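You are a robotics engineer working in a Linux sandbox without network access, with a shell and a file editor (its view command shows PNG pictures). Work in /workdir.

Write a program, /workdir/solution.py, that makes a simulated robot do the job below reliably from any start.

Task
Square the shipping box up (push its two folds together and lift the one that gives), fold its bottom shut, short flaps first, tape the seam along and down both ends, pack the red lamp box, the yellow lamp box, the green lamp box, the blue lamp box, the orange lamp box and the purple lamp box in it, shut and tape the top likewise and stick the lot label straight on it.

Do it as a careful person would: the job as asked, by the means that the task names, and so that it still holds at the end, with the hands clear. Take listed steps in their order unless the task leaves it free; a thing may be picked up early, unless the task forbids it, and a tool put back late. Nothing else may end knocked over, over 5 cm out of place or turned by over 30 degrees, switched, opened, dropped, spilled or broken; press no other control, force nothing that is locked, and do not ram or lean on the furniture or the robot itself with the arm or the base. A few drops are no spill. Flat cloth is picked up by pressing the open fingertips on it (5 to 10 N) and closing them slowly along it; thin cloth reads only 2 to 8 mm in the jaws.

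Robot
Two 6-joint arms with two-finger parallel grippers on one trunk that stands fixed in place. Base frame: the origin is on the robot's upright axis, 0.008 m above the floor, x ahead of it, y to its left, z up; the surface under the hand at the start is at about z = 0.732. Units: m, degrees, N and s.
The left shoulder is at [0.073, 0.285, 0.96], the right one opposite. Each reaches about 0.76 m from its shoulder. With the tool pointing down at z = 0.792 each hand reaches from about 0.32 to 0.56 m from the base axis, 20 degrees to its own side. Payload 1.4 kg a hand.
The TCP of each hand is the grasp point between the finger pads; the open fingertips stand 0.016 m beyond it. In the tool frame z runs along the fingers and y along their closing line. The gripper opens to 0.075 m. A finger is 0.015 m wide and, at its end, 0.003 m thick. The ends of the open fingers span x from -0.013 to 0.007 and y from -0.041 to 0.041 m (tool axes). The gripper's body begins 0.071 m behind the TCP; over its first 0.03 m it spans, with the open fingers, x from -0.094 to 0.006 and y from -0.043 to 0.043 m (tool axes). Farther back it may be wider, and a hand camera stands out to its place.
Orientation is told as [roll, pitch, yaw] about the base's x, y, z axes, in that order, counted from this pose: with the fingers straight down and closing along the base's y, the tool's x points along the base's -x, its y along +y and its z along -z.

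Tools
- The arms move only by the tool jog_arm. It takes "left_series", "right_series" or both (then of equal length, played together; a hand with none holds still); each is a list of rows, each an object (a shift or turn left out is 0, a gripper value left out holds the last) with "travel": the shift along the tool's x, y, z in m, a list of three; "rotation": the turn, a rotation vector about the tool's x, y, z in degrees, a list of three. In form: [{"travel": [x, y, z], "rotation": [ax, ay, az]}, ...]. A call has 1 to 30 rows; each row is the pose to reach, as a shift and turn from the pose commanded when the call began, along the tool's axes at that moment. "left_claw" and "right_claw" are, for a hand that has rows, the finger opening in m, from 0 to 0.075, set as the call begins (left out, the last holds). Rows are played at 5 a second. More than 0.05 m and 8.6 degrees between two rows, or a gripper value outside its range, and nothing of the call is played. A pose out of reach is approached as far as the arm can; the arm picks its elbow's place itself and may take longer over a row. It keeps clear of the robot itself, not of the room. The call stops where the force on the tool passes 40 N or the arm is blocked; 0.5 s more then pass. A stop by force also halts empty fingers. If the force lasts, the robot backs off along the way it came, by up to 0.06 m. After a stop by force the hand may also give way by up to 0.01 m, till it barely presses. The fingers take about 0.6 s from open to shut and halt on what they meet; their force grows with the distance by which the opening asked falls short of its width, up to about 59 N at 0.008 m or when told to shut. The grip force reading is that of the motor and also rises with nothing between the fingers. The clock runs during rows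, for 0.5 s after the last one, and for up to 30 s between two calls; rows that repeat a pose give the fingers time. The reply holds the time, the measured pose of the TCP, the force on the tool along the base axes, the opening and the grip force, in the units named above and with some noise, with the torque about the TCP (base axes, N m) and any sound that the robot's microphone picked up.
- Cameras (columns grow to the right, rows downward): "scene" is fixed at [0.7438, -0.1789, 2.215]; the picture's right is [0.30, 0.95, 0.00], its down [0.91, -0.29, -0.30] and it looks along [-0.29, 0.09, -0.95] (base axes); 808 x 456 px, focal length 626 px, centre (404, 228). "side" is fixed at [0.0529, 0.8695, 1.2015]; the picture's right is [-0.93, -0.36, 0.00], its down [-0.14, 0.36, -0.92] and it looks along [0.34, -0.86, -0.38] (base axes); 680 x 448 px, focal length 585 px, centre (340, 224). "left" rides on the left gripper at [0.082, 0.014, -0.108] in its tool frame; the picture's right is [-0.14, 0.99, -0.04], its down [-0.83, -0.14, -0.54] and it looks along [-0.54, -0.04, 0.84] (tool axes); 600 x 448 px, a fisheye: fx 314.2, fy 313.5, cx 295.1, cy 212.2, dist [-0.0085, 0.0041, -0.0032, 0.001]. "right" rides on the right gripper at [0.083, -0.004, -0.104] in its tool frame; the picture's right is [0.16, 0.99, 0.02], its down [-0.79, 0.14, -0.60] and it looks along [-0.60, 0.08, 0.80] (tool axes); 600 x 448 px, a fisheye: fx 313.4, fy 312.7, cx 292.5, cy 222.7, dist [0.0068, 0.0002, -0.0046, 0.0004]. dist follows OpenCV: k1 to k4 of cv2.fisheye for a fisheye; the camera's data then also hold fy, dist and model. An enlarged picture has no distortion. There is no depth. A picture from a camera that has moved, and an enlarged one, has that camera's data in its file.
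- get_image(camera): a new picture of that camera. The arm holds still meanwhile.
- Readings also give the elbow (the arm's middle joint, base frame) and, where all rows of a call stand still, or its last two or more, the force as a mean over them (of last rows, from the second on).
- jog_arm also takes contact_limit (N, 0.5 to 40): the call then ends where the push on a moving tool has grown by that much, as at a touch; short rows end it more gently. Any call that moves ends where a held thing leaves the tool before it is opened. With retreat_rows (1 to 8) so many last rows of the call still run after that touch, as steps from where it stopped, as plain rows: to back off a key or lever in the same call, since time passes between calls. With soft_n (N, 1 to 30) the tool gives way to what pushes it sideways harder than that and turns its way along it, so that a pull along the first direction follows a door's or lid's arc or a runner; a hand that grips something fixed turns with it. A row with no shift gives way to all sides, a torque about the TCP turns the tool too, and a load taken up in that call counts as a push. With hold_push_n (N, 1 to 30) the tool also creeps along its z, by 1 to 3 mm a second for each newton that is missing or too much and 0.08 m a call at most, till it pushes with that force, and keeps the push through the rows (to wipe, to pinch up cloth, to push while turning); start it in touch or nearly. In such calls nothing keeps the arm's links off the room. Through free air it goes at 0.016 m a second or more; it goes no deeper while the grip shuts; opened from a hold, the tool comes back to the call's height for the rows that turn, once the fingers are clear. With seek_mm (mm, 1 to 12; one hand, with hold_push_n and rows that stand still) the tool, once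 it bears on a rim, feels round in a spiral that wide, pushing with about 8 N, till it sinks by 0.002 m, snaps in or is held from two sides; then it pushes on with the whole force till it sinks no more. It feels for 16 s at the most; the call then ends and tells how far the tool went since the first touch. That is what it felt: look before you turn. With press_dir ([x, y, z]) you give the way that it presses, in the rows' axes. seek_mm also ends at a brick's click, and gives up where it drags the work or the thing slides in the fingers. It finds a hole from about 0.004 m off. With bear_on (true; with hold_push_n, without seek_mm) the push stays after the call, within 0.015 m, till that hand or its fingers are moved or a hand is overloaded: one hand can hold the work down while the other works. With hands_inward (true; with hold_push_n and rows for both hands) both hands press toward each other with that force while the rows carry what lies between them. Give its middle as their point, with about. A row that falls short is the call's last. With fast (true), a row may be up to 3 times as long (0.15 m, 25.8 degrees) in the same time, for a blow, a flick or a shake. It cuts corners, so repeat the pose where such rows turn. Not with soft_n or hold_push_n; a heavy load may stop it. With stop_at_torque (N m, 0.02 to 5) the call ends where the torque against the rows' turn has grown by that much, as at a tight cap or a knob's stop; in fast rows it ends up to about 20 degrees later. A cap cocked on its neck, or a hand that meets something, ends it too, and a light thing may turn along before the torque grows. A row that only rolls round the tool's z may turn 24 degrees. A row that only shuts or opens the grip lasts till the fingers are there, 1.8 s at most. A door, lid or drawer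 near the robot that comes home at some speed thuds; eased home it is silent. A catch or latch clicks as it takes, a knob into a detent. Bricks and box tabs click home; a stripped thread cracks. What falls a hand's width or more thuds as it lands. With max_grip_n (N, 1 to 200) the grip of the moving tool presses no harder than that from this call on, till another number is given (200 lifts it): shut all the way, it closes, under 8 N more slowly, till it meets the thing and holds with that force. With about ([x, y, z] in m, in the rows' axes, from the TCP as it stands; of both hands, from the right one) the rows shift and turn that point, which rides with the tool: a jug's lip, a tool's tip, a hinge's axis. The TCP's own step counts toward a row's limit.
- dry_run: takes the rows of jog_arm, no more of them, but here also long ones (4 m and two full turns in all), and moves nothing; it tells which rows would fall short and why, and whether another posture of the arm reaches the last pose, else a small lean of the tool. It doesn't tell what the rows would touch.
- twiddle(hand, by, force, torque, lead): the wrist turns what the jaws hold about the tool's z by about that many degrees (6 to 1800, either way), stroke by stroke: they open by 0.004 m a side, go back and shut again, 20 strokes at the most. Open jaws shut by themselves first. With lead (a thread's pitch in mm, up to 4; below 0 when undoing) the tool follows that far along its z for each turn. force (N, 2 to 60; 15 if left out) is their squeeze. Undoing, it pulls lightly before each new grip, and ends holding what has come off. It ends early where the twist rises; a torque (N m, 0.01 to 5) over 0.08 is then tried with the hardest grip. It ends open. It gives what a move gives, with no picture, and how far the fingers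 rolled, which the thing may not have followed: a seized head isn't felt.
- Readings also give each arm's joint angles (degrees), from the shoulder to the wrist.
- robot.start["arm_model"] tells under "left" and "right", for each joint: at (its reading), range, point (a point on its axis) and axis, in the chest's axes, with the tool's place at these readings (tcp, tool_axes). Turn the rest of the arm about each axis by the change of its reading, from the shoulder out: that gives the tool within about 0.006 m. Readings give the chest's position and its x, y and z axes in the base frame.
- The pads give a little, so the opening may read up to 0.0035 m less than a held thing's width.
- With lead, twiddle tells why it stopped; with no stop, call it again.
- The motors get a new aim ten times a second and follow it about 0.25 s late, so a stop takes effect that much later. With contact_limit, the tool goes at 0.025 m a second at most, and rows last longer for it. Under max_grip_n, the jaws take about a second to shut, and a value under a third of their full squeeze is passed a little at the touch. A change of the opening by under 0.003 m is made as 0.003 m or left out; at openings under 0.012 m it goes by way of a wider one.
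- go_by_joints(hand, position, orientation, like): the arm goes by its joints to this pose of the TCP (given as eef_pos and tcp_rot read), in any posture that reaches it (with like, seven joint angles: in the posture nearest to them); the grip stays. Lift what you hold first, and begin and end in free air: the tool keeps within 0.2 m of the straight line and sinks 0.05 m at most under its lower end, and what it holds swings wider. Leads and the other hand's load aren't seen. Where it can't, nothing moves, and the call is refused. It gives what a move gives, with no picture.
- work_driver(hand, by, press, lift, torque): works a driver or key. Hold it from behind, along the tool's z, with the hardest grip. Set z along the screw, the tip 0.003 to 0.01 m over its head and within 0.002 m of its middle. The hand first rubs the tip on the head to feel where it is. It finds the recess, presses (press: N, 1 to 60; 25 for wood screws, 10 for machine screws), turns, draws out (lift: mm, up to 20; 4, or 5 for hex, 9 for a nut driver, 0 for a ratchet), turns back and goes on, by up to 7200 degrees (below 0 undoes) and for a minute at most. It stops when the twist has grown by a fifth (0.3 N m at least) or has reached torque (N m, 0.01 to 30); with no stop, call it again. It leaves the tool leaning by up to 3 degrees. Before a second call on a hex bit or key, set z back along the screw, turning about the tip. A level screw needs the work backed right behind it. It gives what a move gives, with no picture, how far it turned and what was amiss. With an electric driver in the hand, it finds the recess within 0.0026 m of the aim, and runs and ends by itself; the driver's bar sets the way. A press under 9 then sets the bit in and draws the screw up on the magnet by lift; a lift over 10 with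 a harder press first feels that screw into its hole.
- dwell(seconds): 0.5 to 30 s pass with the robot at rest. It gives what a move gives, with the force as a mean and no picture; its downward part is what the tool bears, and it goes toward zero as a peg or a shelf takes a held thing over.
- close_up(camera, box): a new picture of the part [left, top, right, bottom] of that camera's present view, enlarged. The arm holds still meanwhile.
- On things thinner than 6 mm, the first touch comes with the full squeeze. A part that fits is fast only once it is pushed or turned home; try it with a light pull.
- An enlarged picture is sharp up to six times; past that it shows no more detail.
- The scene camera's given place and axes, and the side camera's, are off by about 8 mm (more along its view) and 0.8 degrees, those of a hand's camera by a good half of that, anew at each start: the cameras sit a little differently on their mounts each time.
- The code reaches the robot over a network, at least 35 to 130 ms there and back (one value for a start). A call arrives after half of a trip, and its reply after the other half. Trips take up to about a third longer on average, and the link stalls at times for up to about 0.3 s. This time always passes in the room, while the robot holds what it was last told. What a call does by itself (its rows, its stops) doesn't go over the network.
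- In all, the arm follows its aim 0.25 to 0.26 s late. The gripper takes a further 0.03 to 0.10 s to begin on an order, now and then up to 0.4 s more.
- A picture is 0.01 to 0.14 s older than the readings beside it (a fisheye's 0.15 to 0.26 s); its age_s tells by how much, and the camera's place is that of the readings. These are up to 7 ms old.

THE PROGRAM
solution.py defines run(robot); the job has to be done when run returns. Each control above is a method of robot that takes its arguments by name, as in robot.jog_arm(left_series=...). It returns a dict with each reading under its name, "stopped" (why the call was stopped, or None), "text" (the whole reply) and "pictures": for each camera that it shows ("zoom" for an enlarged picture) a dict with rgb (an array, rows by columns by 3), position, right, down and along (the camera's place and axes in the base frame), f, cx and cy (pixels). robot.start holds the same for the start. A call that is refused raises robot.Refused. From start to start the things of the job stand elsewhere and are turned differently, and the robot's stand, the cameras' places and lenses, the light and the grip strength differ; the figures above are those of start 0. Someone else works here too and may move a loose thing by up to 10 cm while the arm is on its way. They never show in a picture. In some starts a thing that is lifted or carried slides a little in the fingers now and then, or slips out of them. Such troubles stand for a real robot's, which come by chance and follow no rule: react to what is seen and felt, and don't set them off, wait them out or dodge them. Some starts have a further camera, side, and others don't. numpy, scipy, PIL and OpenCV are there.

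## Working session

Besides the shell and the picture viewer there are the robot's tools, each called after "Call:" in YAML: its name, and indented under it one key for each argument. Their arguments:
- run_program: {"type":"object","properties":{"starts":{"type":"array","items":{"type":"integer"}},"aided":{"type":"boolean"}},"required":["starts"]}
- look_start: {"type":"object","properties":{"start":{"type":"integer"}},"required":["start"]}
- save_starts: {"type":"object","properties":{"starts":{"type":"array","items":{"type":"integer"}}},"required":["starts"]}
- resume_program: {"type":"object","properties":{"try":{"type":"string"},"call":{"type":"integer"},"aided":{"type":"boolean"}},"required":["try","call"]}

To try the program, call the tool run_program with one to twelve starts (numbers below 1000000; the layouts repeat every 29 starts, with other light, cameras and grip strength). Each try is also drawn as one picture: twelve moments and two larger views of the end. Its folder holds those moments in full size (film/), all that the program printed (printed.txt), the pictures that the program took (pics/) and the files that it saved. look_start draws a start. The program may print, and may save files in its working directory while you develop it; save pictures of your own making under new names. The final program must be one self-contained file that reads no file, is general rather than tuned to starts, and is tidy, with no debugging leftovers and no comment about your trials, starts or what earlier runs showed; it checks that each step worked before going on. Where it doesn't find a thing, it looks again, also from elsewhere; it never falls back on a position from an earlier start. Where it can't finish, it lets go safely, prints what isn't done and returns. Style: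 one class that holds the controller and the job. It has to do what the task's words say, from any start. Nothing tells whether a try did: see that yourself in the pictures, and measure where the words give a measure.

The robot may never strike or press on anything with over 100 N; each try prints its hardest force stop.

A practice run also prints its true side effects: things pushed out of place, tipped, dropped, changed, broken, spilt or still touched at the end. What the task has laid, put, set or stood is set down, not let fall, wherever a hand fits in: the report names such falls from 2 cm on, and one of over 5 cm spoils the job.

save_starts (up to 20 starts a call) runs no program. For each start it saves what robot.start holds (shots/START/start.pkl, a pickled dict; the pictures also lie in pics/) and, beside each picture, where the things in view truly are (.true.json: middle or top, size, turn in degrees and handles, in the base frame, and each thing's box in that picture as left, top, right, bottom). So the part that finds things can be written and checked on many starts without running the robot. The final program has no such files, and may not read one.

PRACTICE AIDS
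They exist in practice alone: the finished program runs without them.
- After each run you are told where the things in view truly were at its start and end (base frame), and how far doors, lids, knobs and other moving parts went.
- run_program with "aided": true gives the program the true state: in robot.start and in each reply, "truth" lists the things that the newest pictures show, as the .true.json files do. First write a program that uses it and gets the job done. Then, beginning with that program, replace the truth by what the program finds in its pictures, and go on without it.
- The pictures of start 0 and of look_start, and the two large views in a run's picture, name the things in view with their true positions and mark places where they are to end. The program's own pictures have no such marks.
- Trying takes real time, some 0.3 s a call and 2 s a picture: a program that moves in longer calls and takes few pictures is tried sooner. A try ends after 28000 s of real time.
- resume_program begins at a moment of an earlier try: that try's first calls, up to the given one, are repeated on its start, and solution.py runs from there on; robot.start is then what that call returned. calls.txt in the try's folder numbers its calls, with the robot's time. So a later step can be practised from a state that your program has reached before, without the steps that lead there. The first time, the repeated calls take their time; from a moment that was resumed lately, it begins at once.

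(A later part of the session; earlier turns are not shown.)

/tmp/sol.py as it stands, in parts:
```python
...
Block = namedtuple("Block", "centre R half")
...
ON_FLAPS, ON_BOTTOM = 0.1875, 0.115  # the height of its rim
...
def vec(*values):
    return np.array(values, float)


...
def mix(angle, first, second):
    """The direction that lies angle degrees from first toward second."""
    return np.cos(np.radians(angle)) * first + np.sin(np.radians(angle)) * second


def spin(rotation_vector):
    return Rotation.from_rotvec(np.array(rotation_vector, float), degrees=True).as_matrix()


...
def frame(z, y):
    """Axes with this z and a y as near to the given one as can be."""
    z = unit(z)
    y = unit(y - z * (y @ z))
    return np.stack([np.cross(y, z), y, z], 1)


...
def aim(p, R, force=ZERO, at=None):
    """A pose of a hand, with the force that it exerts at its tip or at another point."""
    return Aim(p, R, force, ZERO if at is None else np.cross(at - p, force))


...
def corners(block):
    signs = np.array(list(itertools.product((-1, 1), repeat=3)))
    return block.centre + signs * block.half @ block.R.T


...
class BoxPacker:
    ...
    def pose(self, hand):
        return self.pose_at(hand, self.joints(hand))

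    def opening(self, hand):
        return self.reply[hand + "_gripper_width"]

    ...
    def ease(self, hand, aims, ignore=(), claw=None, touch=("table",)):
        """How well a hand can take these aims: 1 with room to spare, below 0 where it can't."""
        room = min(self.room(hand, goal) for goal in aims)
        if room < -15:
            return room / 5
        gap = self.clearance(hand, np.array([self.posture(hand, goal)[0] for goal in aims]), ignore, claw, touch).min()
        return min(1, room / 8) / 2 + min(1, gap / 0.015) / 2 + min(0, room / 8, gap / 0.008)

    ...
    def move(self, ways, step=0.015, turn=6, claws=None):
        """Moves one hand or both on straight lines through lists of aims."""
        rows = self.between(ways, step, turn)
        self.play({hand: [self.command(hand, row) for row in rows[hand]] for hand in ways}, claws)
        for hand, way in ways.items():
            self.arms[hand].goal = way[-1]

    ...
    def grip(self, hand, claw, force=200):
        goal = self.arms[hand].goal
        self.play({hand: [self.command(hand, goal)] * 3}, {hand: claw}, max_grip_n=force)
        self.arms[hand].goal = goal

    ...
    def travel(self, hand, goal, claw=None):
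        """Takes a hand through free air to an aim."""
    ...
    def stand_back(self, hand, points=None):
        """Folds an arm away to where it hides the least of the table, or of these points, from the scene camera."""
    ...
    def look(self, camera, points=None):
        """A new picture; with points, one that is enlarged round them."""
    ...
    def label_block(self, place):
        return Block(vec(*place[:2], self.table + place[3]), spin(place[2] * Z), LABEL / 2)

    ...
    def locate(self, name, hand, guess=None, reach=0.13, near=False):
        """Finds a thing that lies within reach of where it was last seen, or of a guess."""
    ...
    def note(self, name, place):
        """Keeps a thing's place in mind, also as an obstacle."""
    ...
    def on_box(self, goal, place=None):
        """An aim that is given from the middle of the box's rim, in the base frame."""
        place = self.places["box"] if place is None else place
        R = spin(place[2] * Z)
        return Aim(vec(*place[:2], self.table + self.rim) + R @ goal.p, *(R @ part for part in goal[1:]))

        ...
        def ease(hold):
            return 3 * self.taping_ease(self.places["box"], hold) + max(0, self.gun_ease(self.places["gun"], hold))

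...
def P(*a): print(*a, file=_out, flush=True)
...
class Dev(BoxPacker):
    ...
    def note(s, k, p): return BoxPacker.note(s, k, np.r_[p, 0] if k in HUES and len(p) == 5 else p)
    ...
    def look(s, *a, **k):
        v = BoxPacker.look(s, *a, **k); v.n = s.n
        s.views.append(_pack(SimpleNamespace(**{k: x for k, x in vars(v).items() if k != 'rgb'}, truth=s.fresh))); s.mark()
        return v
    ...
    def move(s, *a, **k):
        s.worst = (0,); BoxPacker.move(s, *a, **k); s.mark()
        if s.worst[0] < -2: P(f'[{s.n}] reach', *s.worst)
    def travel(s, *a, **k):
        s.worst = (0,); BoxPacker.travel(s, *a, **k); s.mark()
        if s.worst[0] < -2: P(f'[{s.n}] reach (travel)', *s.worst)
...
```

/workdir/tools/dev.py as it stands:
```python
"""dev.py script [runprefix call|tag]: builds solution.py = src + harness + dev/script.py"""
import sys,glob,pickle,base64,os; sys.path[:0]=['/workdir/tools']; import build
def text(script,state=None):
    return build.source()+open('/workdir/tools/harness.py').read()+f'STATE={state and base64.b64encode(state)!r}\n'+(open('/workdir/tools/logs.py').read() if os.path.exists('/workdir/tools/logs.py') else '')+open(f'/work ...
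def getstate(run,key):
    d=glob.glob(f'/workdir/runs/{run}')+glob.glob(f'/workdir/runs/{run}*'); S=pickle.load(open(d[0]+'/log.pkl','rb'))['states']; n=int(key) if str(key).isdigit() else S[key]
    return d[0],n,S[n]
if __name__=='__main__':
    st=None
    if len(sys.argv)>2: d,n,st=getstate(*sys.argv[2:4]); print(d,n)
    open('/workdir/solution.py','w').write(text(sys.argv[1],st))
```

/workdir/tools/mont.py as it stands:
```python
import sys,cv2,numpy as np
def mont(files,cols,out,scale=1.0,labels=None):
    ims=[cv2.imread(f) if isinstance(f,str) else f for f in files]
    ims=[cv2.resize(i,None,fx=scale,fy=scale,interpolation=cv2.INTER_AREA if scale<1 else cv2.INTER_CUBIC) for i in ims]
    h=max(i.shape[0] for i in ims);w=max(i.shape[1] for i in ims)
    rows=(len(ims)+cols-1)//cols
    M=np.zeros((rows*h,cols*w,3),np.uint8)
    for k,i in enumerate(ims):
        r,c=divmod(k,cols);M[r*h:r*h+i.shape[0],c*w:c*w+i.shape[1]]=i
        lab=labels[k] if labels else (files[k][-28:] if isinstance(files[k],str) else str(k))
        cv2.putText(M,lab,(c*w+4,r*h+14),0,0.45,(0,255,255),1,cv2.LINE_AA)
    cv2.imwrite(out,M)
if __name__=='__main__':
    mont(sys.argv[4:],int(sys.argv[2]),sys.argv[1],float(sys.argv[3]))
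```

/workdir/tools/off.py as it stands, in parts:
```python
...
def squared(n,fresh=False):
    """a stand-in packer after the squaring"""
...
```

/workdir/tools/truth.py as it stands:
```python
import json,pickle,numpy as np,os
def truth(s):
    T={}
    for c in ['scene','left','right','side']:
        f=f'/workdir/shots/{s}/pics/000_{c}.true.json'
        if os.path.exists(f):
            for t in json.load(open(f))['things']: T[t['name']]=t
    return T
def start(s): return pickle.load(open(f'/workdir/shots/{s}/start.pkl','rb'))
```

```bash
cd /workdir && cat src/55_square.py src/70_turn.py src/75_pack.py; cat dev/d4.py; cat tools/off.py; cat /tmp/l1.py
```

```text
    # ------------------------------------------------------------------ squaring the carton up

    def fold_aims(self, place, points, tilts=(28, 15), squeeze=0, down=0, across=0):
        """Aims with the shut fingertips on the two folds, which lie at these points (along u, up)."""
        u, a = mix(place[2], X, Y), mix(place[2], Y, -X)
        tips = [vec(*place[:2], self.table) + along * u + across * a + up * Z for along, up in points]
        push = squeeze * unit(tips[1] - tips[0])
        return {hand: self.leaned(hand, aim(tip, spin(-SIDE[hand] * tilt * a) @ frame(-Z, -u), force), u, range(8, 45, 7))
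                for hand, tip, tilt, force in zip(HANDS, tips, tilts, (push - down * Z, -push))}

    def opening_aims(self, place, rise, tip):
        """The right wall has risen off the table by rise degrees, and the front wall by tip."""
        hinge = vec(LENGTH / 2 + 0.002, 0.002)
        points = [hinge + 0.222 * mix(tip, -X, Y)[:2], hinge + 0.15 * mix(rise, X, Y)[:2]]
        tilts = np.interp(tip, (0, 15, 55), (28, 40, 45)), np.interp(rise, (28, 56, 90), (15, 38, 46))
        return self.fold_aims(place, points, tilts, np.interp(rise + tip, (30, 70), (6, 3)))

    def lift_aim(self, crease, yaw, pitch, skew, depth=0.047):
        """A pinch on a long flap that points down toward its crease by pitch degrees."""
        u, inward = mix(yaw, X, Y), mix(pitch, mix(yaw, Y, -X), -Z)
        return aim(crease - (FLAP - depth) * inward, frame(mix(skew, inward, u), np.cross(u, inward)))

    def upper_crease(self, place):
        corner = place[3] if len(place) > 3 else 90
        return (vec(*place[:2], self.table + 1.5 * BOARD) + WIDTH * mix(corner, mix(place[2], X, Y), Z)
                - HEIGHT / 2 * mix(place[2], Y, -X))

    def lift_ease(self, place, pitch, skew):
        aims = [self.lift_aim(self.upper_crease(place), place[2], pitch, skew, depth) for depth in (0.047, -0.02)]
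        return self.ease("left", aims, ("carton", "arm"), 0.05) - (pitch + abs(skew)) / 200

    @staticmethod
    def sliding_way(start, end):
        """Places on the flat carton's way, which first leads off from the things at its right."""
        return [start, *np.linspace(start - 0.015 * mix(start[2], X, Y), end, 4)]

    def squaring_ease(self, place):
        """How well the carton can be brought to a place and opened there."""
        gaps = [self.gap(wire(self.lying_carton(*step)[6:]), ("carton", "table"))
                for step in self.sliding_way(self.places["carton"], place)]
        free = min(1, gaps[-1] / 0.025, self.on_map(self.inland, place) / 0.02 - 3) + 100 * min(0, min(gaps) - min(gaps[0], 0.015))
        if free < 0:
            return free - 9
        steps = [self.fold_aims(place, FOLDS + vec((-0.011, 0), (0.011, 0)), down=5)]
        steps += [self.opening_aims(place, *angles) for angles in ((30, 0), (56, 34), (90, 53), (90, 0))]
        lift = max(self.lift_ease(place, pitch, skew) for pitch, skew in ((8, 14), (20, 20)))
        return free + self.ease_of_both(steps, ["carton"]) + lift - 2 * np.linalg.norm((place - (0.42, 0.07, -88)) * (1, 1, 0.003))

    def reach_folds(self, plan):
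        """Sets the fingertips down beside the flat carton, after a last look. plan gives their tilts and place across."""
        outside = FOLDS + vec((-0.011, 0.003), (0.011, 0.003))
        for _ in range(4):
            before, hold = self.places["carton"], plan()
            for hand, goal in self.fold_aims(before, outside + (0, 0.1), **hold).items():
                self.travel(hand, goal, 0)
            place = self.locate("carton", "left")
            above, beside = (self.fold_aims(place, outside + (0, up), **hold) for up in (0.1, 0))
            if (all(np.linalg.norm(self.pose(hand).p - above[hand].p) < 0.015 for hand in HANDS) and not self.things_moved()
                    and self.ease_of_both([beside], ["carton"]) > 0):
                self.move_both([above, beside], 0.012)
                return hold
        raise RuntimeError("the hands don't get at the carton's folds")

    def slide_carton(self, end):
        """Takes the flat carton between the fingertips and slides it to a place."""
        def hold_of(numbers):
            return {"tilts": numbers[:2], "across": numbers[2]}

        def score(numbers):
            steps = [self.fold_aims(place, FOLDS + vec((-0.011, 0), (0.011, 0)), **hold_of(numbers))
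                     for place in self.sliding_way(self.places["carton"], end)]
            footing = min(self.on_map(self.inland, aims["left"].p) for aims in steps)
            return (self.ease_of_both(steps, ["carton"]) + min(1, footing / 0.02)
                    - np.abs(numbers - (15, 3, -0.02)) @ (0.005, 0.005, 1))

        hold = self.reach_folds(lambda: hold_of(self.choose(score, [(-10, 22), (-25, 10), (-0.115, 0.04)], 8, 6)))
        way = self.sliding_way(self.places["carton"], end)
        beside = [self.fold_aims(way[0], FOLDS + vec((-out, 0), (out, 0.003)), down=2, **hold) for out in (0.011, -0.001)]
        self.move_both(beside, 0.005)
        self.move_both([self.fold_aims(place, FOLDS + vec((0, 0), (0, 0.003)), squeeze=4, down=1.5, **hold) for place in way])
        self.move_both([self.fold_aims(end, FOLDS + vec((-0.011, up), (0.011, up)), **hold) for up in (0.004, 0.1)])
        self.note("carton", end)

    def touch_right_fold(self, place, height):
        """Sets the right fingertips against the fold's edge at a height that is measured up from the table."""
        def aims(out, up, squeeze=0):
            return self.fold_aims(place, FOLDS + vec((0, 0), (out, up)), squeeze=squeeze, down=3)

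        self.move_both([aims(0.008, 0.003), aims(0.008, -0.005)], 0.005)
        tip = self.pose("right")
        wanted = tip.p[2] + height - np.abs(tip.R[2]) @ (0.0065, 0.006, 0)
        up = wanted - self.table + 0.001
        for _ in range(4):
            self.move_both([aims(0.008, up), aims(-0.001, up), aims(0, up, 5)], 0.004)
            miss = wanted - self.pose("right").p[2]
            P("fold", round(miss, 4))
            if abs(miss) < 0.0013:
                break
            up += 0.8 * miss

    def crack_open(self, place):
        """Lifts the right fold a little and pushes the folds together till the carton gives."""
        def apart():
            return np.linalg.norm(self.pose("left").p - self.pose("right").p)

        self.move_both([self.fold_aims(place, FOLDS + vec((-0.011, 0), (0.011, 0.003)), down=3)], 0.005)
        for height in (0.01, 0.0115, 0.0085):
            self.touch_right_fold(place, height)
            lying, flat = {hand: arm.goal for hand, arm in self.arms.items()}, apart()
            raised = [FOLDS[0], FOLDS[0] + flat * mix(12, X, Y)[:2]]
            self.move_both([{hand: goal._replace(force=1.6 * goal.force) for hand, goal in lying.items()}])
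            for squeeze in range(8, 27, 3):
                self.move_both([self.fold_aims(place, raised, squeeze=squeeze, down=3 + squeeze / 8)] * 2, 0.008, 3)
                if apart() < flat - 0.002 - 0.0007 * squeeze:
                    P(squeeze, round(flat - apart(), 4))
                    return
            self.move_both([self.fold_aims(place, raised, squeeze=5, down=3), lying], 0.008, 3)
        raise RuntimeError("the carton doesn't give")

    def square_up(self):
        best = self.choose(self.squaring_ease, [(0.39, 0.53), (-0.08, 0.28), (-115, -60)], 12)
        if self.squaring_ease(best) > self.squaring_ease(self.places["carton"]) + 0.06:
            self.slide_carton(best)
        self.reach_folds(dict)
        place = self.places["carton"]
        self.crack_open(place)
        self.move_both([self.opening_aims(place, *angles)
                        for angles in ((30, 0), (32, 15), (42, 27), (56, 34), (75, 40), (90, 45), (90, 53))])
        self.call("dwell", seconds=8)
        self.peek("over")
        back = [self.opening_aims(place, 90, tip) for tip in (45, 30, 20, 10, 0)]
        u = mix(place[2], X, Y)
        self.move_both(back + [{"left": shifted(back[-1]["left"], 0.03 * Z - 0.025 * u),
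                                "right": shifted(back[-1]["right"], 0.02 * Z + 0.04 * u)}])
        self.note("carton", vec(*place, 90))
        for hand in HANDS:
            self.stand_back(hand)
        self.peek("squared")
        P(place, self.locate("carton", "left"))

    def stand_up(self):
        """Takes the lying carton by a bottom flap and stands it on its top flaps."""
        place, target = self.places["carton"], self.work_place()
        pitch, skew = self.choose(lambda angles: self.lift_ease(place, *angles), [(5, 25), (12, 22)])
        crease, yaw = self.upper_crease(place), place[2]
        pinch = self.lift_aim(crease, yaw, pitch, skew)
        self.travel("left", shifted(pinch, -0.075 * mix(yaw, Y, -X)), 0.05)
        self.move({"left": [pinch]})
        self.grip("left", 0)
        a = mix(target[2], Y, -X)
        edge = vec(*target[:2], self.table + 0.011) - 0.06 * a
        arc = [self.lift_aim(edge + 0.241 * mix(angle + 39.5, -a, Z), target[2], 66, skew) for angle in (63, 72, 82, 92)]
        self.move({"left": [self.lift_aim(crease + 0.085 * Z, yaw, 50, skew), shifted(arc[0], 0.02 * Z)]}, 0.012)
        self.peek("carried")
        self.move({"left": arc[:1]}, 0.004)
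        self.peek("set")
        self.grip("left", 0.035)
        self.move({"left": arc[1:]}, 0.008)
        self.move({"left": [shifted(arc[-1], 0.07 * Z - 0.01 * a)]})
        del self.obstacles["carton"]
        self.note("box", target)
        self.stand_back("left")
        P(target)
        self.locate("box", "left")

    # ------------------------------------------------------------------ turning the box over and sliding it

    def end_aims(self, place, across, up, squeeze=0, out=0, down=0):
        """Aims with the shut fingertips against the two end walls, at a point across the box and up from the table."""
        u, a, toward = mix(place[2], X, Y), mix(place[2], Y, -X), mix((place[2] - 90) / 2, X, Y)
        point, ahead = vec(*place[:2], self.table + up) + across * a, mix(75, np.cross(Z, toward), -Z)
        return {hand: aim(point - side * (LENGTH / 2 + 0.007 + out) * u,
                          frame(mix(48, side * toward, ahead), -toward) @ spin(-25 * side * Z), side * squeeze * u - down * Z)
                for hand, side in SIDE.items()}

    def clasp_box(self, across, up, squeeze):
        place = self.approach("box", lambda place: self.end_aims(place, across, up + 0.02, out=0.03))
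        self.move_both([self.end_aims(place, across, up, out=out) for out in (0.012, 0)])
        self.move_both([self.end_aims(place, across, up, share * squeeze) for share in (0.3, 0.6, 1)])
        apart = np.linalg.norm(self.pose("left").p - self.pose("right").p)
        P("   apart", apart)
        self.expect(abs(apart - LENGTH - 0.012) < 0.015, "the hands get no hold of the box")
        return place

    def leave_box_at(self, end, place, across, up):
        """Slides the clasped box from its place to another, and lets go."""
        self.move_both([self.end_aims(step, across, up, 7, down=0.7) for step in np.linspace(place, end, 4)], 0.008, 3)
        self.move_both([self.end_aims(end, across, up, 4), self.end_aims(end, across, up),
                        self.end_aims(end, across, up, out=0.015), self.end_aims(end, across, up + 0.02, out=0.035)])
        self.note("box", end)
        for hand in HANDS:
            self.stand_back(hand)
        self.locate("box", "left")

    def slide_box(self, end):
        self.leave_box_at(end, self.clasp_box(0, 0.085, 7), 0, 0.085)

    def turn_over(self):
        """Lifts the box below its middle, so that it swings over between the fingertips, and rolls it onto its bottom."""
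        across, up = 0.03, ON_FLAPS / 2
        place = self.clasp_box(-across, up, 12)
        self.move_both([self.end_aims(place, *point, 12) for point in ((-0.015, 0.12), (0, 0.14), (0, 0.165))], 0.006)
        self.peek("lifted")
        edge, radius = -WIDTH / 2 - BOARD, np.hypot(WIDTH / 2 + BOARD + across, up)
        arc = [vec(edge, 0) + radius * mix(angle, X, Y)[:2] for angle in (80, 70, 60, 50)]
        self.move_both([self.end_aims(place, arc[0][0], 0.165, 12)])
        self.peek("back")
        self.move_both([self.end_aims(place, *point, 12) for point in (*arc, (across, up))], 0.006)
        self.peek("set")
        self.rim, self.flaps = ON_BOTTOM, (0, 0, 0, 0)
        self.things_moved()
        self.leave_box_at(self.packing_place(), place, across, up)

    # ------------------------------------------------------------------ packing

    @staticmethod
    def lamp_holds(height, leans):
        """Poses of the hand on the upper end of a lamp box, in its frame."""
        axes = [spin(yaw * Z) @ spin(lean * Y) @ DOWN for lean in leans for yaw in range(0, 360, 90)]
        return [aim((0.078 - height / 2 - 0.012 * np.hypot(*R[:2, 2])) * Z + TIP * R[:, 2], R) for R in axes]

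    def lamp_ease(self, name, place, hold):
        return self.ease("right", [self.grasp(name, place, hold, up) for up in (0, 0.08)], (name,), place[3] + 0.016)

    def best_lamp_hold(self, name):
        """An upright hold if one can be had; of equal ones, that which is nearest to the hand's pose."""
        def score(hold):
            turn = np.linalg.norm(unspin(self.grasp(name, place, hold).R @ self.pose("right").R.T))
            return self.lamp_ease(name, place, hold) + 0.45 * (hold.R[2, 2] < -0.99) - 0.3 * hold.R[2, 2] - turn / 2000
        place = self.places[name]
        return max(self.lamp_holds(place[4], (45, -45, 55, -55) if place[5] else (0, 15, -15, 30, -30, 45, -45)), key=score)

    def handy_place(self, name, hold):
        """A place where a lamp box can be set down with this hold and taken again with an upright one."""
        def score(numbers):
            place = vec(*numbers, *self.places[name][3:5], 0)
            free = min(1, self.on_map(self.inland, place) / 0.02 - 2.5, self.gap(wire([self.lamp_block(place)]), ("table",)) / 0.03)
            if free < 0.5:
                return free - 9
            upright = max(self.lamp_ease(name, place, other) for other in self.lamp_holds(place[4], [0]))
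            return free + min(upright, self.lamp_ease(name, place, hold)) - np.linalg.norm((place - self.places[name])[:2])
        return vec(*self.choose(score, [(0.3, 0.56), (-0.55, -0.1), (-180, 180)], 5, 12), *self.places[name][3:5], 0)

    @staticmethod
    def way_in(slot, hold, height):
        """Aims that lower a lamp box into its slot. In the far row it leans, which leaves the fingers room."""
        along, across = slot
        far, camera = across > 0, 180 * (along < 0)
        steps = [(0.035, 0.21, 20), (0.03, 0.15, 13), (0.025, 0.1, 8), (0.035, 0.03, 8), (across, 0.004, 8)] if far else \
                [(across + 0.01, 0.21, 20), (across + 0.005, 0.15, 13), (across, 0.1, 4), (across, 0.03, 0), (across, 0.001, 0)]
        turn, floor = spin(90 * round((camera - heading(hold.R[:, 0])) / 90) * Z), BOARD * (1 + bool(along)) - ON_BOTTOM
        return [aim(vec(along, a, floor + up) + spin(lean * X) @ turn @ (hold.p + height / 2 * Z), spin(lean * X) @ turn @ hold.R)
                for a, up, lean in steps]

    def packing_place(self):
        """Where the right hand reaches all the slots, with room round the lamp boxes."""
        def score(numbers):
            place = vec(*numbers, 90)
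            free = min(1, self.gap(wire(self.standing_box(place)[::3]), ("box", "table")) / 0.07, self.on_map(self.inland, place) / 0.02 - 4.5)
            room = min(self.room("right", self.on_box(goal, place)) for goal in aims)
            sliding = self.ease_of_both([self.end_aims(place, 0.015, 0.09, out=out) for out in (0, 0.035)], ["box"])
            return 2 * free + min(1, room / 8) + sliding - np.abs(place - self.places["box"]) @ (1, 1, 0.002, 0)
        hold = self.lamp_holds(LAMP_HEIGHT, [0])[0]
        aims = [goal for slot in SLOTS for goal in self.way_in(slot, hold, LAMP_HEIGHT)[:3]]
        return vec(*self.choose(score, [(0.37, 0.5), (-0.14, 0.06), (-75, -42)], 10, 6), 90)

    def pack(self, name, slot):
        """Stands a lamp box in its slot. One that can't be taken upright is first brought to where it can."""
        for _ in range(3):
            side, height = self.locate(name, "right")[3:5]
            hold = self.take(name, "right", partial(self.best_lamp_hold, name), side + 0.016, 12, side)
            if hold.R[2, 2] < -0.99:
                break
            self.set_down("right", self.handy_place(name, hold), side + 0.016)
        self.expect(self.arms["right"].load, "the hand gets no upright hold")
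        way = self.way_in(slot, hold, height)
        self.travel("right", self.on_box(way[0]))
        self.follow_box()
        self.work({"right": way[:3]}, 0.02)
        self.work({"right": way[3:]}, 0.012)
        P("   miss", self.release("right", side + 0.01))
        above = shifted(way[1], 0.02 * Z - 1.3 * slot[0] * X)
        self.work({"right": [shifted(way[-1], 0.03 * Z), *way[2:0:-1], above]}, 0.02)
        guess = vec(*self.on_box(aim(vec(*slot, 0), DOWN)).p[:2], 0, side, height + 1.5 * BOARD, 0)
        seen = self.spot_lamp(name, self.look("right"), guess, 0.03)
        P("   packed", name, None if seen is None else (seen - guess)[:2] @ spin(self.places["box"][2] * Z)[:2, :2])

def main(s):
    if s.rim is None: s.rim=ON_FLAPS; s.flaps=0,0,0,0
    s.done=getattr(s,'done',0)
    for i,(what,step) in list(enumerate(s.steps()))[s.done:UNTIL]:
        t=time.process_time(); step(); s.done=i+1; s.mark(f's{i+1}'); P('   done:',what,'cpu',round(time.process_time()-t))
"""offline access: from off import *; b,views=replay(run[,key])"""
import sys,os,glob,types; sys.path[:0]=['/workdir/tools']; import build,dev
os.makedirs('/tmp/dry',exist_ok=True); os.chdir('/tmp/dry')
_src=build.source()+open('/workdir/tools/harness.py').read(); open('/tmp/sol.py','w').write(_src); exec(compile(_src,'/tmp/sol.py','exec'))
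def replay(run,key='end'):
    d,n,st=dev.getstate(run,key); b=Dev(SimpleNamespace(start={}),pickle.loads(zlib.decompress(st)))
    if not hasattr(b,"card"): b.card=dict.fromkeys(b.lenses,b.colours["card"])
    V=_unpack(pickle.load(open(d+'/log.pkl','rb'))['views'])
    F=sorted([f for f in glob.glob(d+'/pics/*.png') if '/000_' not in f],key=lambda f:int(f.split('/')[-1].split('_')[0]))[-len(V):]
    for v,f in zip(V,F):
        v.rgb=cv2.imread(f)[...,::-1].copy()
        if not hasattr(v,'postures'): c=Dev(SimpleNamespace(start={}),pickle.loads(zlib.decompress(dev.getstate(run,v.n)[2]))); v.postures=[(h,c.joints(h),.075) for h in HANDS]
    return b,V
def draw(b,v,solids,im=None,col=(0,0,255)):
    im=v.rgb[...,::-1].copy() if im is None else im; _,w,n=b.outline(v,solids,3)
    for p in b.project(v,w@np.vstack(solids)): cv2.circle(im,tuple(np.round(p).astype(int).tolist()),1,col,-1)
    return im
def mont(ims,cols,size=None):
    size=size or ims[0].shape[1::-1]; ims=[cv2.resize(i if i.ndim==3 else cv2.cvtColor(np.uint8(127+127*i),cv2.COLOR_GRAY2BGR),size,interpolation=cv2.INTER_AREA) for i in ims]; ims+=[ims[0]*0]*(-len(ims)%cols)
    cv2.imwrite('/workdir/view/a.png',np.vstack([np.hstack(ims[i:i+cols]) for i in range(0,len(ims),cols)]))
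import truth as T
def shot(n):
    """a packer on a saved start whose looks give the start pictures"""
    import dry2
    b=Dev(dry2.Fake(T.start(n))); b.truth=T.truth(n); b.table=min(t['foot_top_z'][0] for t in b.truth.values() if 'foot_top_z' in t)
    return b
def calibrated(run):
    b,V=replay(run); f=f'/tmp/cal_{run}.pkl'
    if not os.path.exists(f): b.flat,m=b.adjust(V[3:],b.flat); pickle.dump(b.state(),open(f,'wb'))
    b=Dev(SimpleNamespace(start={}),pickle.loads(zlib.decompress(pickle.load(open(f,'rb'))))); return b,V
def scene(n):
    """a surveyed packer for a saved start, on the kinematic stand-in"""
    b=shot(n); v=b.look('scene'); b.learn_card_colour(v); f=f'/workdir/shots/{n}/scene.pkl'; t=b.truth
    if not os.path.exists(f):
        i=t['shipping box inside']; pl={'carton':vec(*(vec(*i['top'])+.049*mix(i['yaw']+90,X,Y))[:2],i['yaw'])}; A=[];B=[]
        def pair(p,q,z): 
            if p is not None and np.linalg.norm(p[:2]-q[:2])<.045: A.append(b.project(v,vec(*p[:2],z))); B.append(vec(*q[:2],z))
        pair(b.spot_carton(v,pl['carton'],.06),pl['carton'],b.table+.01)
        l=t['lot label']; pl['label']=vec(*l['centre'][:2],l['yaw'],.075); pair(b.spot_label(v,pl['label'],.06),pl['label'],b.table+.075)
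        for k in HUES:
            l=t.get(k+' lamp box') or T.truth((n+29)%58).get(k+' lamp box') if n<11 or n>28 else t.get(k+' lamp box')
            if l: pl[k]=vec(*l['centre'][:2],l['yaw'],*l['size'][1:]); pair(b.spot_lamp(k,v,pl[k],.05),pl[k],b.table+pl[k][4])
        def r(x): b.camera_errors['scene']=x*(.008,.008,.015,.6,.6,.6); return np.r_[(b.project(v,np.array(B))-A).ravel(),x]
        r(least_squares(r,np.zeros(6),loss='soft_l1').x)
        g=b.spot_gun(v,vec(.46,.33,0),.28)
        if n==12: g=replay('076_start12')[0].places['gun']
        if n==23: c,V=calibrated('075_start23'); g=c.spot_gun(V[1],vec(.46,.33,0),.28)
        if g is None: sh=lambda p:b.gun_faces(*b.lying_gun(p)); g=b.search(v,b.hue_likeness(v,'blue'),sh,vec(.46,.33,0),.28,np.arange(-90,90,3))[0]
        pl['gun']=g; pickle.dump((b.camera_errors['scene'],pl),open(f,'wb'))
    b.camera_errors['scene'],pl=pickle.load(open(f,'rb'))
    for k,p in pl.items(): b.note(k,p)
    b.map_table([v]); b.top_view=b.sample(v.rgb,b.project(v,b.patch(vec(.5,0,b.table),.4,.75,.0038)))[::-1,::-1,::-1].copy()
    for h in HANDS: b.stand_back(h)
    return b
def plot(b,blocks,col=(0,0,255),im=None):
    im=b.top_view if im is None else im
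    for k in blocks: c=corners(k); cv2.polylines(im,[cv2.convexHull(np.int32(np.c_[.75-c[:,1],.9-c[:,0]]/.0038))],True,col)
    return im
def label(im,t): cv2.putText(im,str(t),(3,im.shape[0]-5),0,.42,(255,255,255)); return im
def pretend(b):
    """stand-in that finds things where it believes them to be, and logs the worst room and gap of all moves"""
    b.locate=lambda name,hand,*a,**k:b.places[name]; b.things_moved=lambda:False; b.expect=b.follow_box=b.peek=b.mark=lambda *a,**k:None; b.seat=lambda *a:np.zeros(6); b.roller_miss=lambda:ZERO; b.look=lambda *a:None; b.log=[]; mv=b.move; fo=b.fold; b.short=b.peek; b.fold=lambda *a:fo(*a) or True
    def move(ways,*a,**k):
        rows=b.between(ways,.02,8); mv(ways,*a,**k); f=[f for f in traceback.extract_stack() if f.filename=='/tmp/sol.py' and f.name not in('move_both','work','fold','unroll','roll_on_wall')][-1]; who=(__import__('re').findall(r'strokes(\.\w+)',f.line)+[f.name])[0]
        Q={h:np.array([b.posture(h,g)[0] for g in rows[h]]) for h in ways}
        for h in ways:
            room=min(b.room(h,g) for g in rows[h]); B=b.balls(h,Q[h])[:,2:]
            gaps={n:min(block_gap(B,x).min() for x in bl) for n,bl in b.obstacles.items() if n not in('carton','box','table')}
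            gaps['clutter']=b.gap(B,list(b.obstacles)).min(); o=OTHER[h]; C=[b.command(h,g) for g in rows[h]]
            gaps['arm']=min(ball_gap(b.balls(h,q,None,False),b.balls(o,b.command(o,rows[o][i]) if o in ways else b.arms[o].commanded,None,False)) for i,q in enumerate(C))-.02
            gaps['load']=min(ball_gap(b.balls(h,q),b.balls(o,Q[o][i] if o in ways else b.posture(o,b.arms[o].goal)[0])) for i,q in enumerate(Q[h]))
            gaps['table']=block_gap(B,b.obstacles['table'][0]).min()+.012
            n=min(gaps,key=gaps.get); b.log.append((who,h,room,n,gaps[n]))
    b.move=move; b.opening=lambda h:getattr(b,'W',0.021); return b
def issues(b,skip=()):
    o={}
    for who,h,room,n,g in b.log:
        if room<0: k=f'{who}/{h[0]}/room'; o[k]=min(o.get(k,0),round(room))
        if g<.004 and (who,n) not in skip: k=f'{who}/{h[0]}/{n}'; o[k]=min(o.get(k,9),round(g*1000))
    return ' '.join(f'{k}:{v}' for k,v in o.items())
def squared(n,fresh=False):
    """a stand-in packer after the squaring"""
    import dry2
    f=f'/workdir/shots/{n}/squared.pkl'; b=pretend(scene(n))
    if fresh or not os.path.exists(f):
        b.crack_open=lambda p:0; b.home=b.places['gun']; b.shift_gun(b.parking_place()); b.square_up(); pickle.dump((b.places,b.home),open(f,'wb'))
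    pl,b.home=pickle.load(open(f,'rb'))
    for k,p in pl.items(): b.note(k,p)
    b.log=[]; return b
from off import *
def pinch(p,R,skew,pitch,flip,roll=0):
    d=R@mix(skew,Y,-X); T=frame(mix(pitch,d,-Z),Z)@spin((180*flip+roll)*Z)
    return aim(p+R@vec(0.018*np.sin(np.radians(skew)),-0.037,0)+0.005*d,T)
for n in map(int,sys.argv[1:]):
    b=squared(n); del b.obstacles['carton']; b.rim=ON_BOTTOM; b.flaps=(90,)*4; b.note('box',vec(.45,.03,-73,90)); o=[]
    L=b.label_block(b.places['label']); B=b.on_box(aim(vec(0,-.037,.003),np.eye(3))); B2=b.on_box(aim(vec(0,.037,.003),np.eye(3)))
    for g in (b.places['gun'],b.home):
      b.note('gun',g)
      for pitch in (3,12,22):
        e=[(b.ease('left',[pinch(L.centre,L.R,s,pitch,f)],('label',),.025,('table','feeder')),s,f) for s in range(-90,121,15) for f in (0,1)]
        ok=[s for x,s,f in e if x>.7 and s>-40]
        o.append(f'{min(ok)}..{max(ok)}'.rjust(9) if ok else '%4.1f@%d'.rjust(9)%max(e)[:2])
      o.append('|')
    print(n,b.places['label'][:3].round(2),*o,flush=True)
if n==14:
  for T in (B,B2):
    for pitch in (5,15,25,35): print(pitch,*['%d:%.1f/%.1f'%(s,*[b.ease('left',[pinch(T.p,T.R,s,pitch,f)],(),.01,('table','box')) for f in (0,1)]) for s in range(-45,121,15)])
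```

```bash
cd /workdir && ls runs | tail -5; ls runs/097*/pics 2>/dev/null; cat tools/logs.py 2>/dev/null
```

```text
093_start6
094_start6
095_start6
096_start6
097_start6
569_zoom.json
569_zoom.png
571_zoom.json
571_zoom.png
572_zoom.json
572_zoom.png
575_zoom.json
575_zoom.png
578_zoom.json
578_zoom.png
```

```bash
cd /workdir && ./py tools/mont.py view/a.png 3 0.7 runs/097_start6/pics/57*_zoom.png && ./py - <<'E'
import truth as T
t=T.truth(6)
for k,v in t.items():
    if 'label' in k or 'feed' in k or 'leaf' in k: print(v)
E
```

```text
{'name': 'lot label', 'centre': [0.488, 0.412, 0.809], 'size': [0.06, 0.09, 0.0], 'yaw': -63.0, 'tilt': 0, 'foot_top_z': [0.809, 0.81], 'box': [115, 210, 162, 221]}
```

View /workdir/view/a.png

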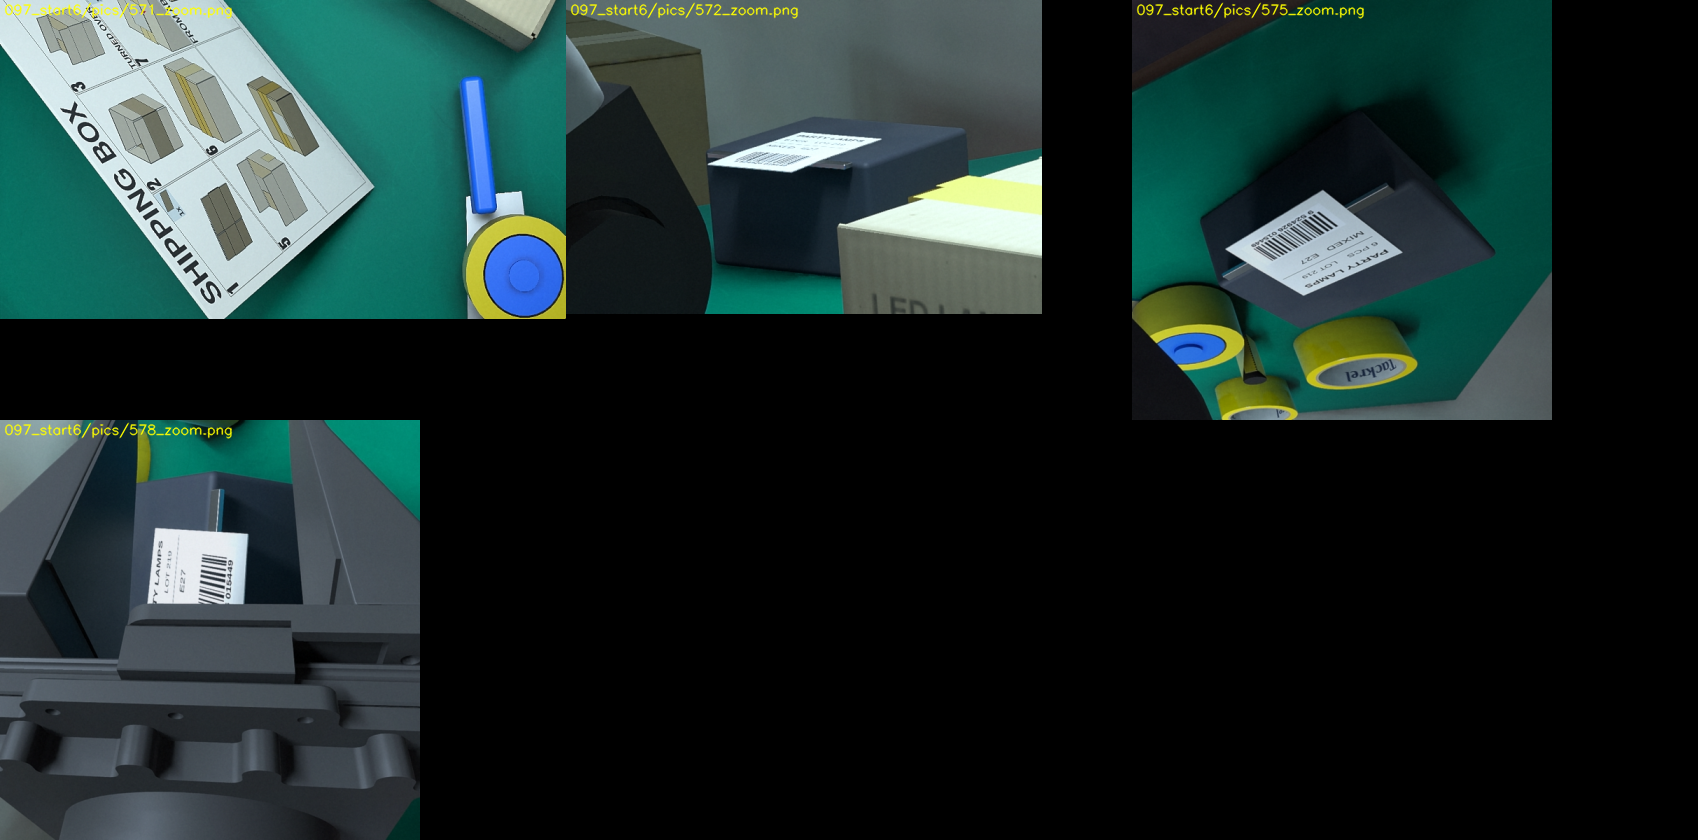

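```bash
cd /workdir && ./py - <<'E'
import cv2
im=cv2.imread('runs/097_start6/pics/571_zoom.png'); c=im[60:280,230:480]; c=cv2.resize(c,None,fx=3.2,fy=3.2,interpolation=cv2.INTER_CUBIC); cv2.imwrite('view/a.png',c)
E
cat > /tmp/l2.py <<'E'
from off import *
def pinch(p,R,skew,pitch,flip,roll=0):
    d=R@mix(skew,Y,-X); T=frame(mix(pitch,d,-Z),Z)@spin((180*flip+roll)*Z)
    return aim(p+R@vec(0.018*np.sin(np.radians(skew)),-0.037,0)+0.005*d,T)
b=squared(14); del b.obstacles['carton']; b.rim=ON_BOTTOM; b.flaps=(90,)*4
for pl in (vec(.45,.03,-73,90),vec(.42,.0,-60,90),vec(.47,.06,-85,90)):
  b.note('box',pl); print(pl)
  for a in (-.037,.037):
    T=b.on_box(aim(vec(0,a,.005),spin(-90*Z)))
    for pitch in (15,25,35): print(a,pitch,*['%d:%.1f/%.1f'%(s,*[b.ease('left',[pinch(T.p,T.R,s,pitch,f)],(),.01,('table','box')) for f in (0,1)]) for s in range(-30,91,15)])
E
./py /tmp/l2.py
```

```text
[  0.45   0.03 -73.    90.  ]
-0.037 15 -30:-11.0/-1.4 -15:-3.1/-1.2 0:0.8/0.8 15:0.1/0.7 30:-0.2/0.3 45:0.7/-0.2 60:1.0/0.5 75:1.0/0.8 90:1.0/-4.3
-0.037 25 -30:-12.5/0.7 -15:-5.2/0.7 0:0.4/1.0 15:1.0/1.0 30:1.0/0.9 45:1.0/1.0 60:1.0/1.0 75:1.0/-0.2 90:1.0/-6.2
-0.037 35 -30:-12.0/1.0 -15:-6.0/1.0 0:-0.6/1.0 15:1.0/1.0 30:1.0/1.0 45:1.0/1.0 60:1.0/1.0 75:1.0/-1.2 90:1.0/-6.8
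0.037 15 -30:-7.7/-1.0 -15:-5.7/0.6 0:0.4/0.8 15:-1.2/0.7 30:-1.6/0.2 45:-1.5/-1.3 60:-1.5/-1.6 75:-1.5/-1.5 90:-1.3/-1.9
0.037 25 -30:-10.2/1.0 -15:-7.4/1.0 0:-1.0/1.0 15:0.7/1.0 30:0.7/0.9 45:0.7/0.7 60:0.7/0.7 75:0.7/0.6 90:0.7/-2.2
0.037 35 -30:-11.6/1.0 -15:-7.9/1.0 0:-2.2/1.0 15:0.8/1.0 30:1.0/1.0 45:1.0/1.0 60:1.0/1.0 75:1.0/0.6 90:1.0/-3.6
[  0.42   0.   -60.    90.  ]
-0.037 15 -30:-1.2/-1.5 -15:0.7/-1.2 0:0.1/0.8 15:-0.0/0.2 30:0.8/-0.3 45:0.6/0.8 60:0.7/0.0 75:1.0/-7.9 90:0.9/-5.8
-0.037 25 -30:-3.4/0.7 -15:0.8/0.7 0:1.0/1.0 15:1.0/1.0 30:1.0/0.9 45:1.0/1.0 60:1.0/-1.6 75:1.0/-8.8 90:1.0/-8.8
-0.037 35 -30:-4.4/1.0 -15:0.5/1.0 0:1.0/1.0 15:1.0/1.0 30:1.0/1.0 45:1.0/0.7 60:1.0/-3.4 75:1.0/-8.8 90:1.0/-10.6
0.037 15 -30:-4.6/0.8 -15:0.5/0.6 0:0.8/0.8 15:-1.5/0.7 30:-1.6/-0.2 45:-1.5/-1.5 60:-1.5/-1.5 75:-1.5/-2.6 90:-1.2/-11.5
0.037 25 -30:-6.6/1.0 -15:-0.5/1.0 0:1.0/1.0 15:0.7/1.0 30:0.7/0.8 45:0.7/0.7 60:0.7/0.3 75:0.7/-4.0 90:0.7/-11.2
0.037 35 -30:-7.2/1.0 -15:-1.6/1.0 0:1.0/1.0 15:1.0/1.0 30:1.0/1.0 45:1.0/1.0 60:1.0/-0.1 75:1.0/-5.0 90:1.0/-10.7
[  0.47   0.06 -85.    90.  ]
-0.037 15 -30:-2.2/-8.8 -15:-8.8/-1.1 0:-4.7/0.8 15:0.4/0.7 30:0.4/0.7 45:-0.3/0.7 60:0.5/-0.3 75:1.0/0.0 90:1.0/1.0
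-0.037 25 -30:-4.8/-3.3 -15:-11.0/0.7 0:-6.5/1.0 15:-0.4/1.0 30:1.0/0.9 45:1.0/1.0 60:1.0/1.0 75:1.0/1.0 90:1.0/0.6
-0.037 35 -30:-7.1/0.2 -15:-12.3/1.0 0:-7.1/1.0 15:-1.4/1.0 30:1.0/1.0 45:1.0/1.0 60:1.0/1.0 75:1.0/1.0 90:1.0/-0.3
0.037 15 -30:-9.6/-16.7 -15:-7.7/-3.6 0:-5.9/0.8 15:-1.5/0.7 30:-1.5/0.2 45:-1.5/-1.2 60:-1.5/-1.5 75:-1.5/-1.5 90:-1.4/-1.4
0.037 25 -30:-4.3/-12.3 -15:-10.1/-1.7 0:-7.5/1.0 15:-1.5/1.0 30:0.7/0.9 45:0.7/0.7 60:0.7/0.7 75:0.7/0.7 90:0.7/0.7
0.037 35 -30:-6.5/-9.3 -15:-11.5/0.7 0:-8.1/1.0 15:-3.0/1.0 30:0.7/1.0 45:1.0/1.0 60:1.0/1.0 75:1.0/1.0 90:1.0/0.7
```

View /workdir/view/a.png

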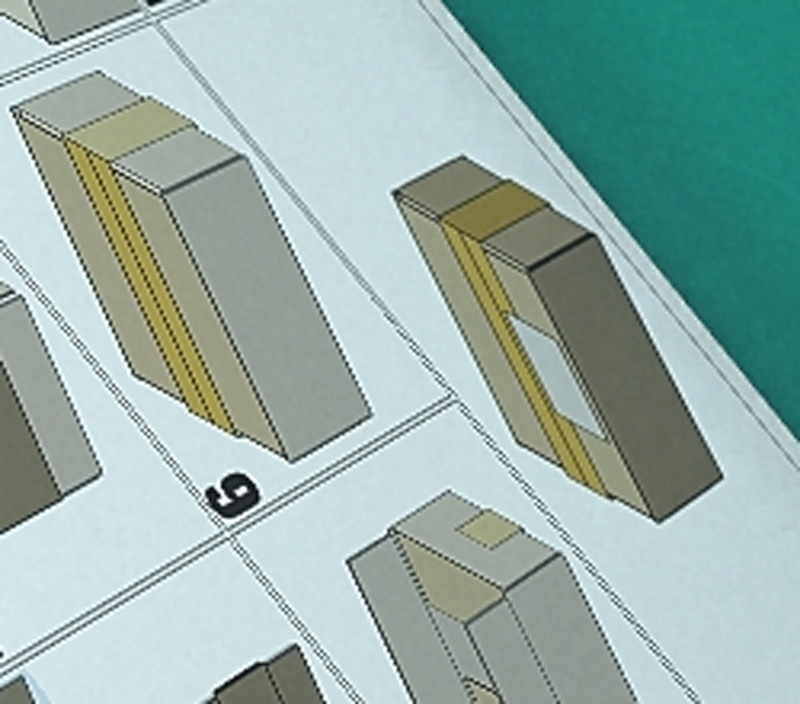

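```bash
cd /workdir && cat > dev/d10.py <<'E'
def pinch(p,R,pitch,skew,flip,back=0,up=0):
    T=R@frame(mix(skew,mix(pitch,Y,-Z),-X),flip*mix(pitch,Z,Y))
    return aim(p+R@vec(0,-0.032,up)-back*T[:,2],T)
def see(s,tag,size=.07):
    s.look('side',corners(Block(s.pose('left').p+s.pose('left').R[:,2]*.02,np.eye(3),np.full(3,size)))); t=s.fresh.get('lot label',{})
    P(f'[{s.n}]',tag,t.get('centre'),t.get('yaw'),t.get('tilt'),t.get('foot_top_z'),t.get('size'),'open',s.opening('left'),s.reply['left_ft_force'],s.pose('left').p)
def main(s):
    s.stand_back('left')
    place=s.locate('label','left'); P(place)
    L=s.label_block(place)
    best=max(((s.ease('left',[pinch(L.centre,L.R,22,k,f,b) for b in (0,.05)],('label',),.025,('table','feeder'))-abs(k)/500,k,f) for k in (0,10,20,30) for f in (1,-1)))
    P(best); _,k,f=best
    s.travel('left',pinch(L.centre,L.R,22,k,f,.05,-.012),.025)
    s.look('left')
    s.move({'left':[pinch(L.centre,L.R,22,k,f)]},.008); see(s,'in')
    s.grip('left',0); see(s,'shut'); s.look('left')
    s.move({'left':[pinch(L.centre,L.R,22,k,f,0,.015)]},.005); see(s,'up15')
    s.move({'left':[pinch(L.centre,L.R,22,k,f,0.01,.035)]},.005); see(s,'up35')
    s.move({'left':[pinch(L.centre,L.R,22,k,f,0.02,.08)]},.005); see(s,'up80'); s.look('left')
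    s.lab=(k,f)
E
./py tools/dev.py d10 096 s16
```

```text
/workdir/runs/096_start6 507
```

Call:
resume_program:
  try: "096_start6"
  call: 507
  aided: true

```text
start 6: the program ran to its end; ended at 990 s after 19 calls; force stops 0; side effects: sc label is still touched; picture: runs/098_start6/film.png
truly, at the start (base frame, m): red lamp box middle [0.498, -0.524, 0.777], turned 70.0 degrees; shipping box inside top [0.45, -0.009, 0.813], turned -81.0 degrees; yellow lamp box middle [0.495, -0.355, 0.777], turned -109.0 degrees; green lamp box middle [0.524, -0.287, 0.777], turned -173.0 degrees; blue lamp box middle [0.408, -0.385, 0.777], turned 87.0 degrees; orange lamp box middle [0.627, -0.336, 0.777], turned 89.0 degrees; purple lamp box middle [0.648, -0.413, 0.777], turned -55.0 degrees; lot label middle [0.488, 0.412, 0.809], turned -63.0 degrees; shipping box left bottom flap middle [0.404, 0.019, 0.743], turned to 0.0 degrees (shut 90.0, open 0.0); shipping box front bottom flap middle [0.406, -0.016, 0.736], turned to 0.0 degrees (shut 90.0, open 0.0); shipping box right bottom flap middle [0.44, -0.198, 0.739], turned to -0.0 degrees (shut 90.0, open 0.0); shipping box back bottom flap middle [0.43, -0.164, 0.745], turned to 0.0 degrees (shut 90.0, open 0.0); shipping box left wall middle [0.493, 0.034, 0.743], turned to 2.0 degrees (shut 90.0, open 0.0); shipping box back wall middle [0.523, -0.149, 0.745], turned to 178.0 degrees (shut 90.0, open 0.0); shipping box left top flap middle [0.581, 0.049, 0.743], turned to 0.0 degrees (shut 90.0, open 0.0); shipping box front top flap middle [0.591, 0.015, 0.736], turned to 0.0 degrees (shut 90.0, open 0.0)
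truly, at the end (base frame, m): shipping box middle [0.532, 0.04, 0.792], turned -71.0 degrees; lot label middle [0.469, 0.403, 0.879], turned -64.0 degrees; label feeder middle [0.522, 0.429, 0.772], turned -63.0 degrees; blue tape gun middle [0.628, 0.269, 0.763], turned 55.0 degrees; shipping box left wall middle [0.424, 0.117, 0.792], turned to 87.6 degrees (shut 90.0, open 0.0); shipping box left top flap middle [0.438, 0.082, 0.844], turned to 89.9 degrees (shut 90.0, open 0.0); shipping box back top flap middle [0.425, -0.004, 0.847], turned to 90.1 degrees (shut 90.0, open 0.0); shipping box front top flap middle [0.496, 0.027, 0.847], turned to 90.2 degrees (shut 90.0, open 0.0); shipping box right top flap middle [0.483, -0.058, 0.844], turned to 89.9 degrees (shut 90.0, open 0.0); shipping box back wall middle [0.389, -0.017, 0.792], turned to 92.4 degrees (shut 90.0, open 0.0); shipping box right wall middle [0.497, -0.094, 0.792], turned to 87.6 degrees (shut 90.0, open 0.0); packing tape roll middle [0.79, 0.458, 0.758], turned -92.0 degrees; shipping box front bottom flap middle [0.496, 0.027, 0.736], turned to 90.0 degrees (shut 90.0, open 0.0); shipping box back bottom flap middle [0.425, -0.004, 0.736], turned to 90.0 degrees (shut 90.0, open 0.0)
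truly, parts that move: shipping box left bottom flap turns from 90 (shut) to 0 (open) degrees: 0 at the start, 0 to 89.7 on the way, 89.7 at the end; shipping box front bottom flap turns from 90 (shut) to 0 (open) degrees: 0 at the start, 0 to 90 on the way, 90 at the end; shipping box right bottom flap turns from 90 (shut) to 0 (open) degrees: -0 at the start, -0 to -0 on the way, -0 at the end; shipping box back bottom flap turns from 90 (shut) to 0 (open) degrees: 0 at the start, 0 to 90 on the way, 90 at the end; shipping box left wall turns from 90 (shut) to 0 (open) degrees: 2 at the start, 2 to 87.6 on the way, 87.6 at the end; shipping box back wall turns from 90 (shut) to 0 (open) degrees: 178 at the start, 92.4 to 178 on the way, 92.4 at the end; shipping box left top flap turns from 90 (shut) to 0 (open) degrees: 0 at the start, 0 to 89.9 on the way, 89.9 at the end; shipping box front top flap turns from 90 (shut) to 0 (open) degrees: 0 at the start, 0 to 90.2 on the way, 90.2 at the end
```

```bash
cd /workdir && cat runs/098*/out.txt; ./py tools/mont.py view/a.png 3 0.65 $(ls runs/098_start6/pics/*.png | tail -9)
```

```text
[  0.4888   0.4139 -63.1411   0.0753]
(1.0, 0, 1)
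[514] in [0.488, 0.412, 0.809] -63.0 0 [0.809, 0.81] [0.06, 0.09, 0.0] open 0.0248 [-1.8, -0.9, 3.0] [0.4598 0.3997 0.8104]
[516] shut [0.49, 0.412, 0.815] -63.0 1 [0.809, 0.821] [0.06, 0.09, 0.0] open 0.0002 [-0.7, -0.4, 0.7] [0.4616 0.4006 0.815 ]
[520] up15 [0.489, 0.412, 0.82] -63.0 12 [0.809, 0.83] [0.06, 0.09, 0.0] open 0.0002 [1.3, 0.2, -1.7] [0.4606 0.4002 0.8241]
[522] up35 [0.477, 0.408, 0.831] -64.0 30 [0.81, 0.852] [0.06, 0.09, 0.0] open 0.0002 [1.1, 0.6, -1.5] [0.4531 0.396  0.8463]
[524] up80 [0.469, 0.403, 0.879] -64.0 29 [0.858, 0.9] [0.06, 0.09, 0.0] open 0.0002 [1.4, 0.4, -1.4] [0.4451 0.3917 0.894 ]
== [526] t=990.3 end
```

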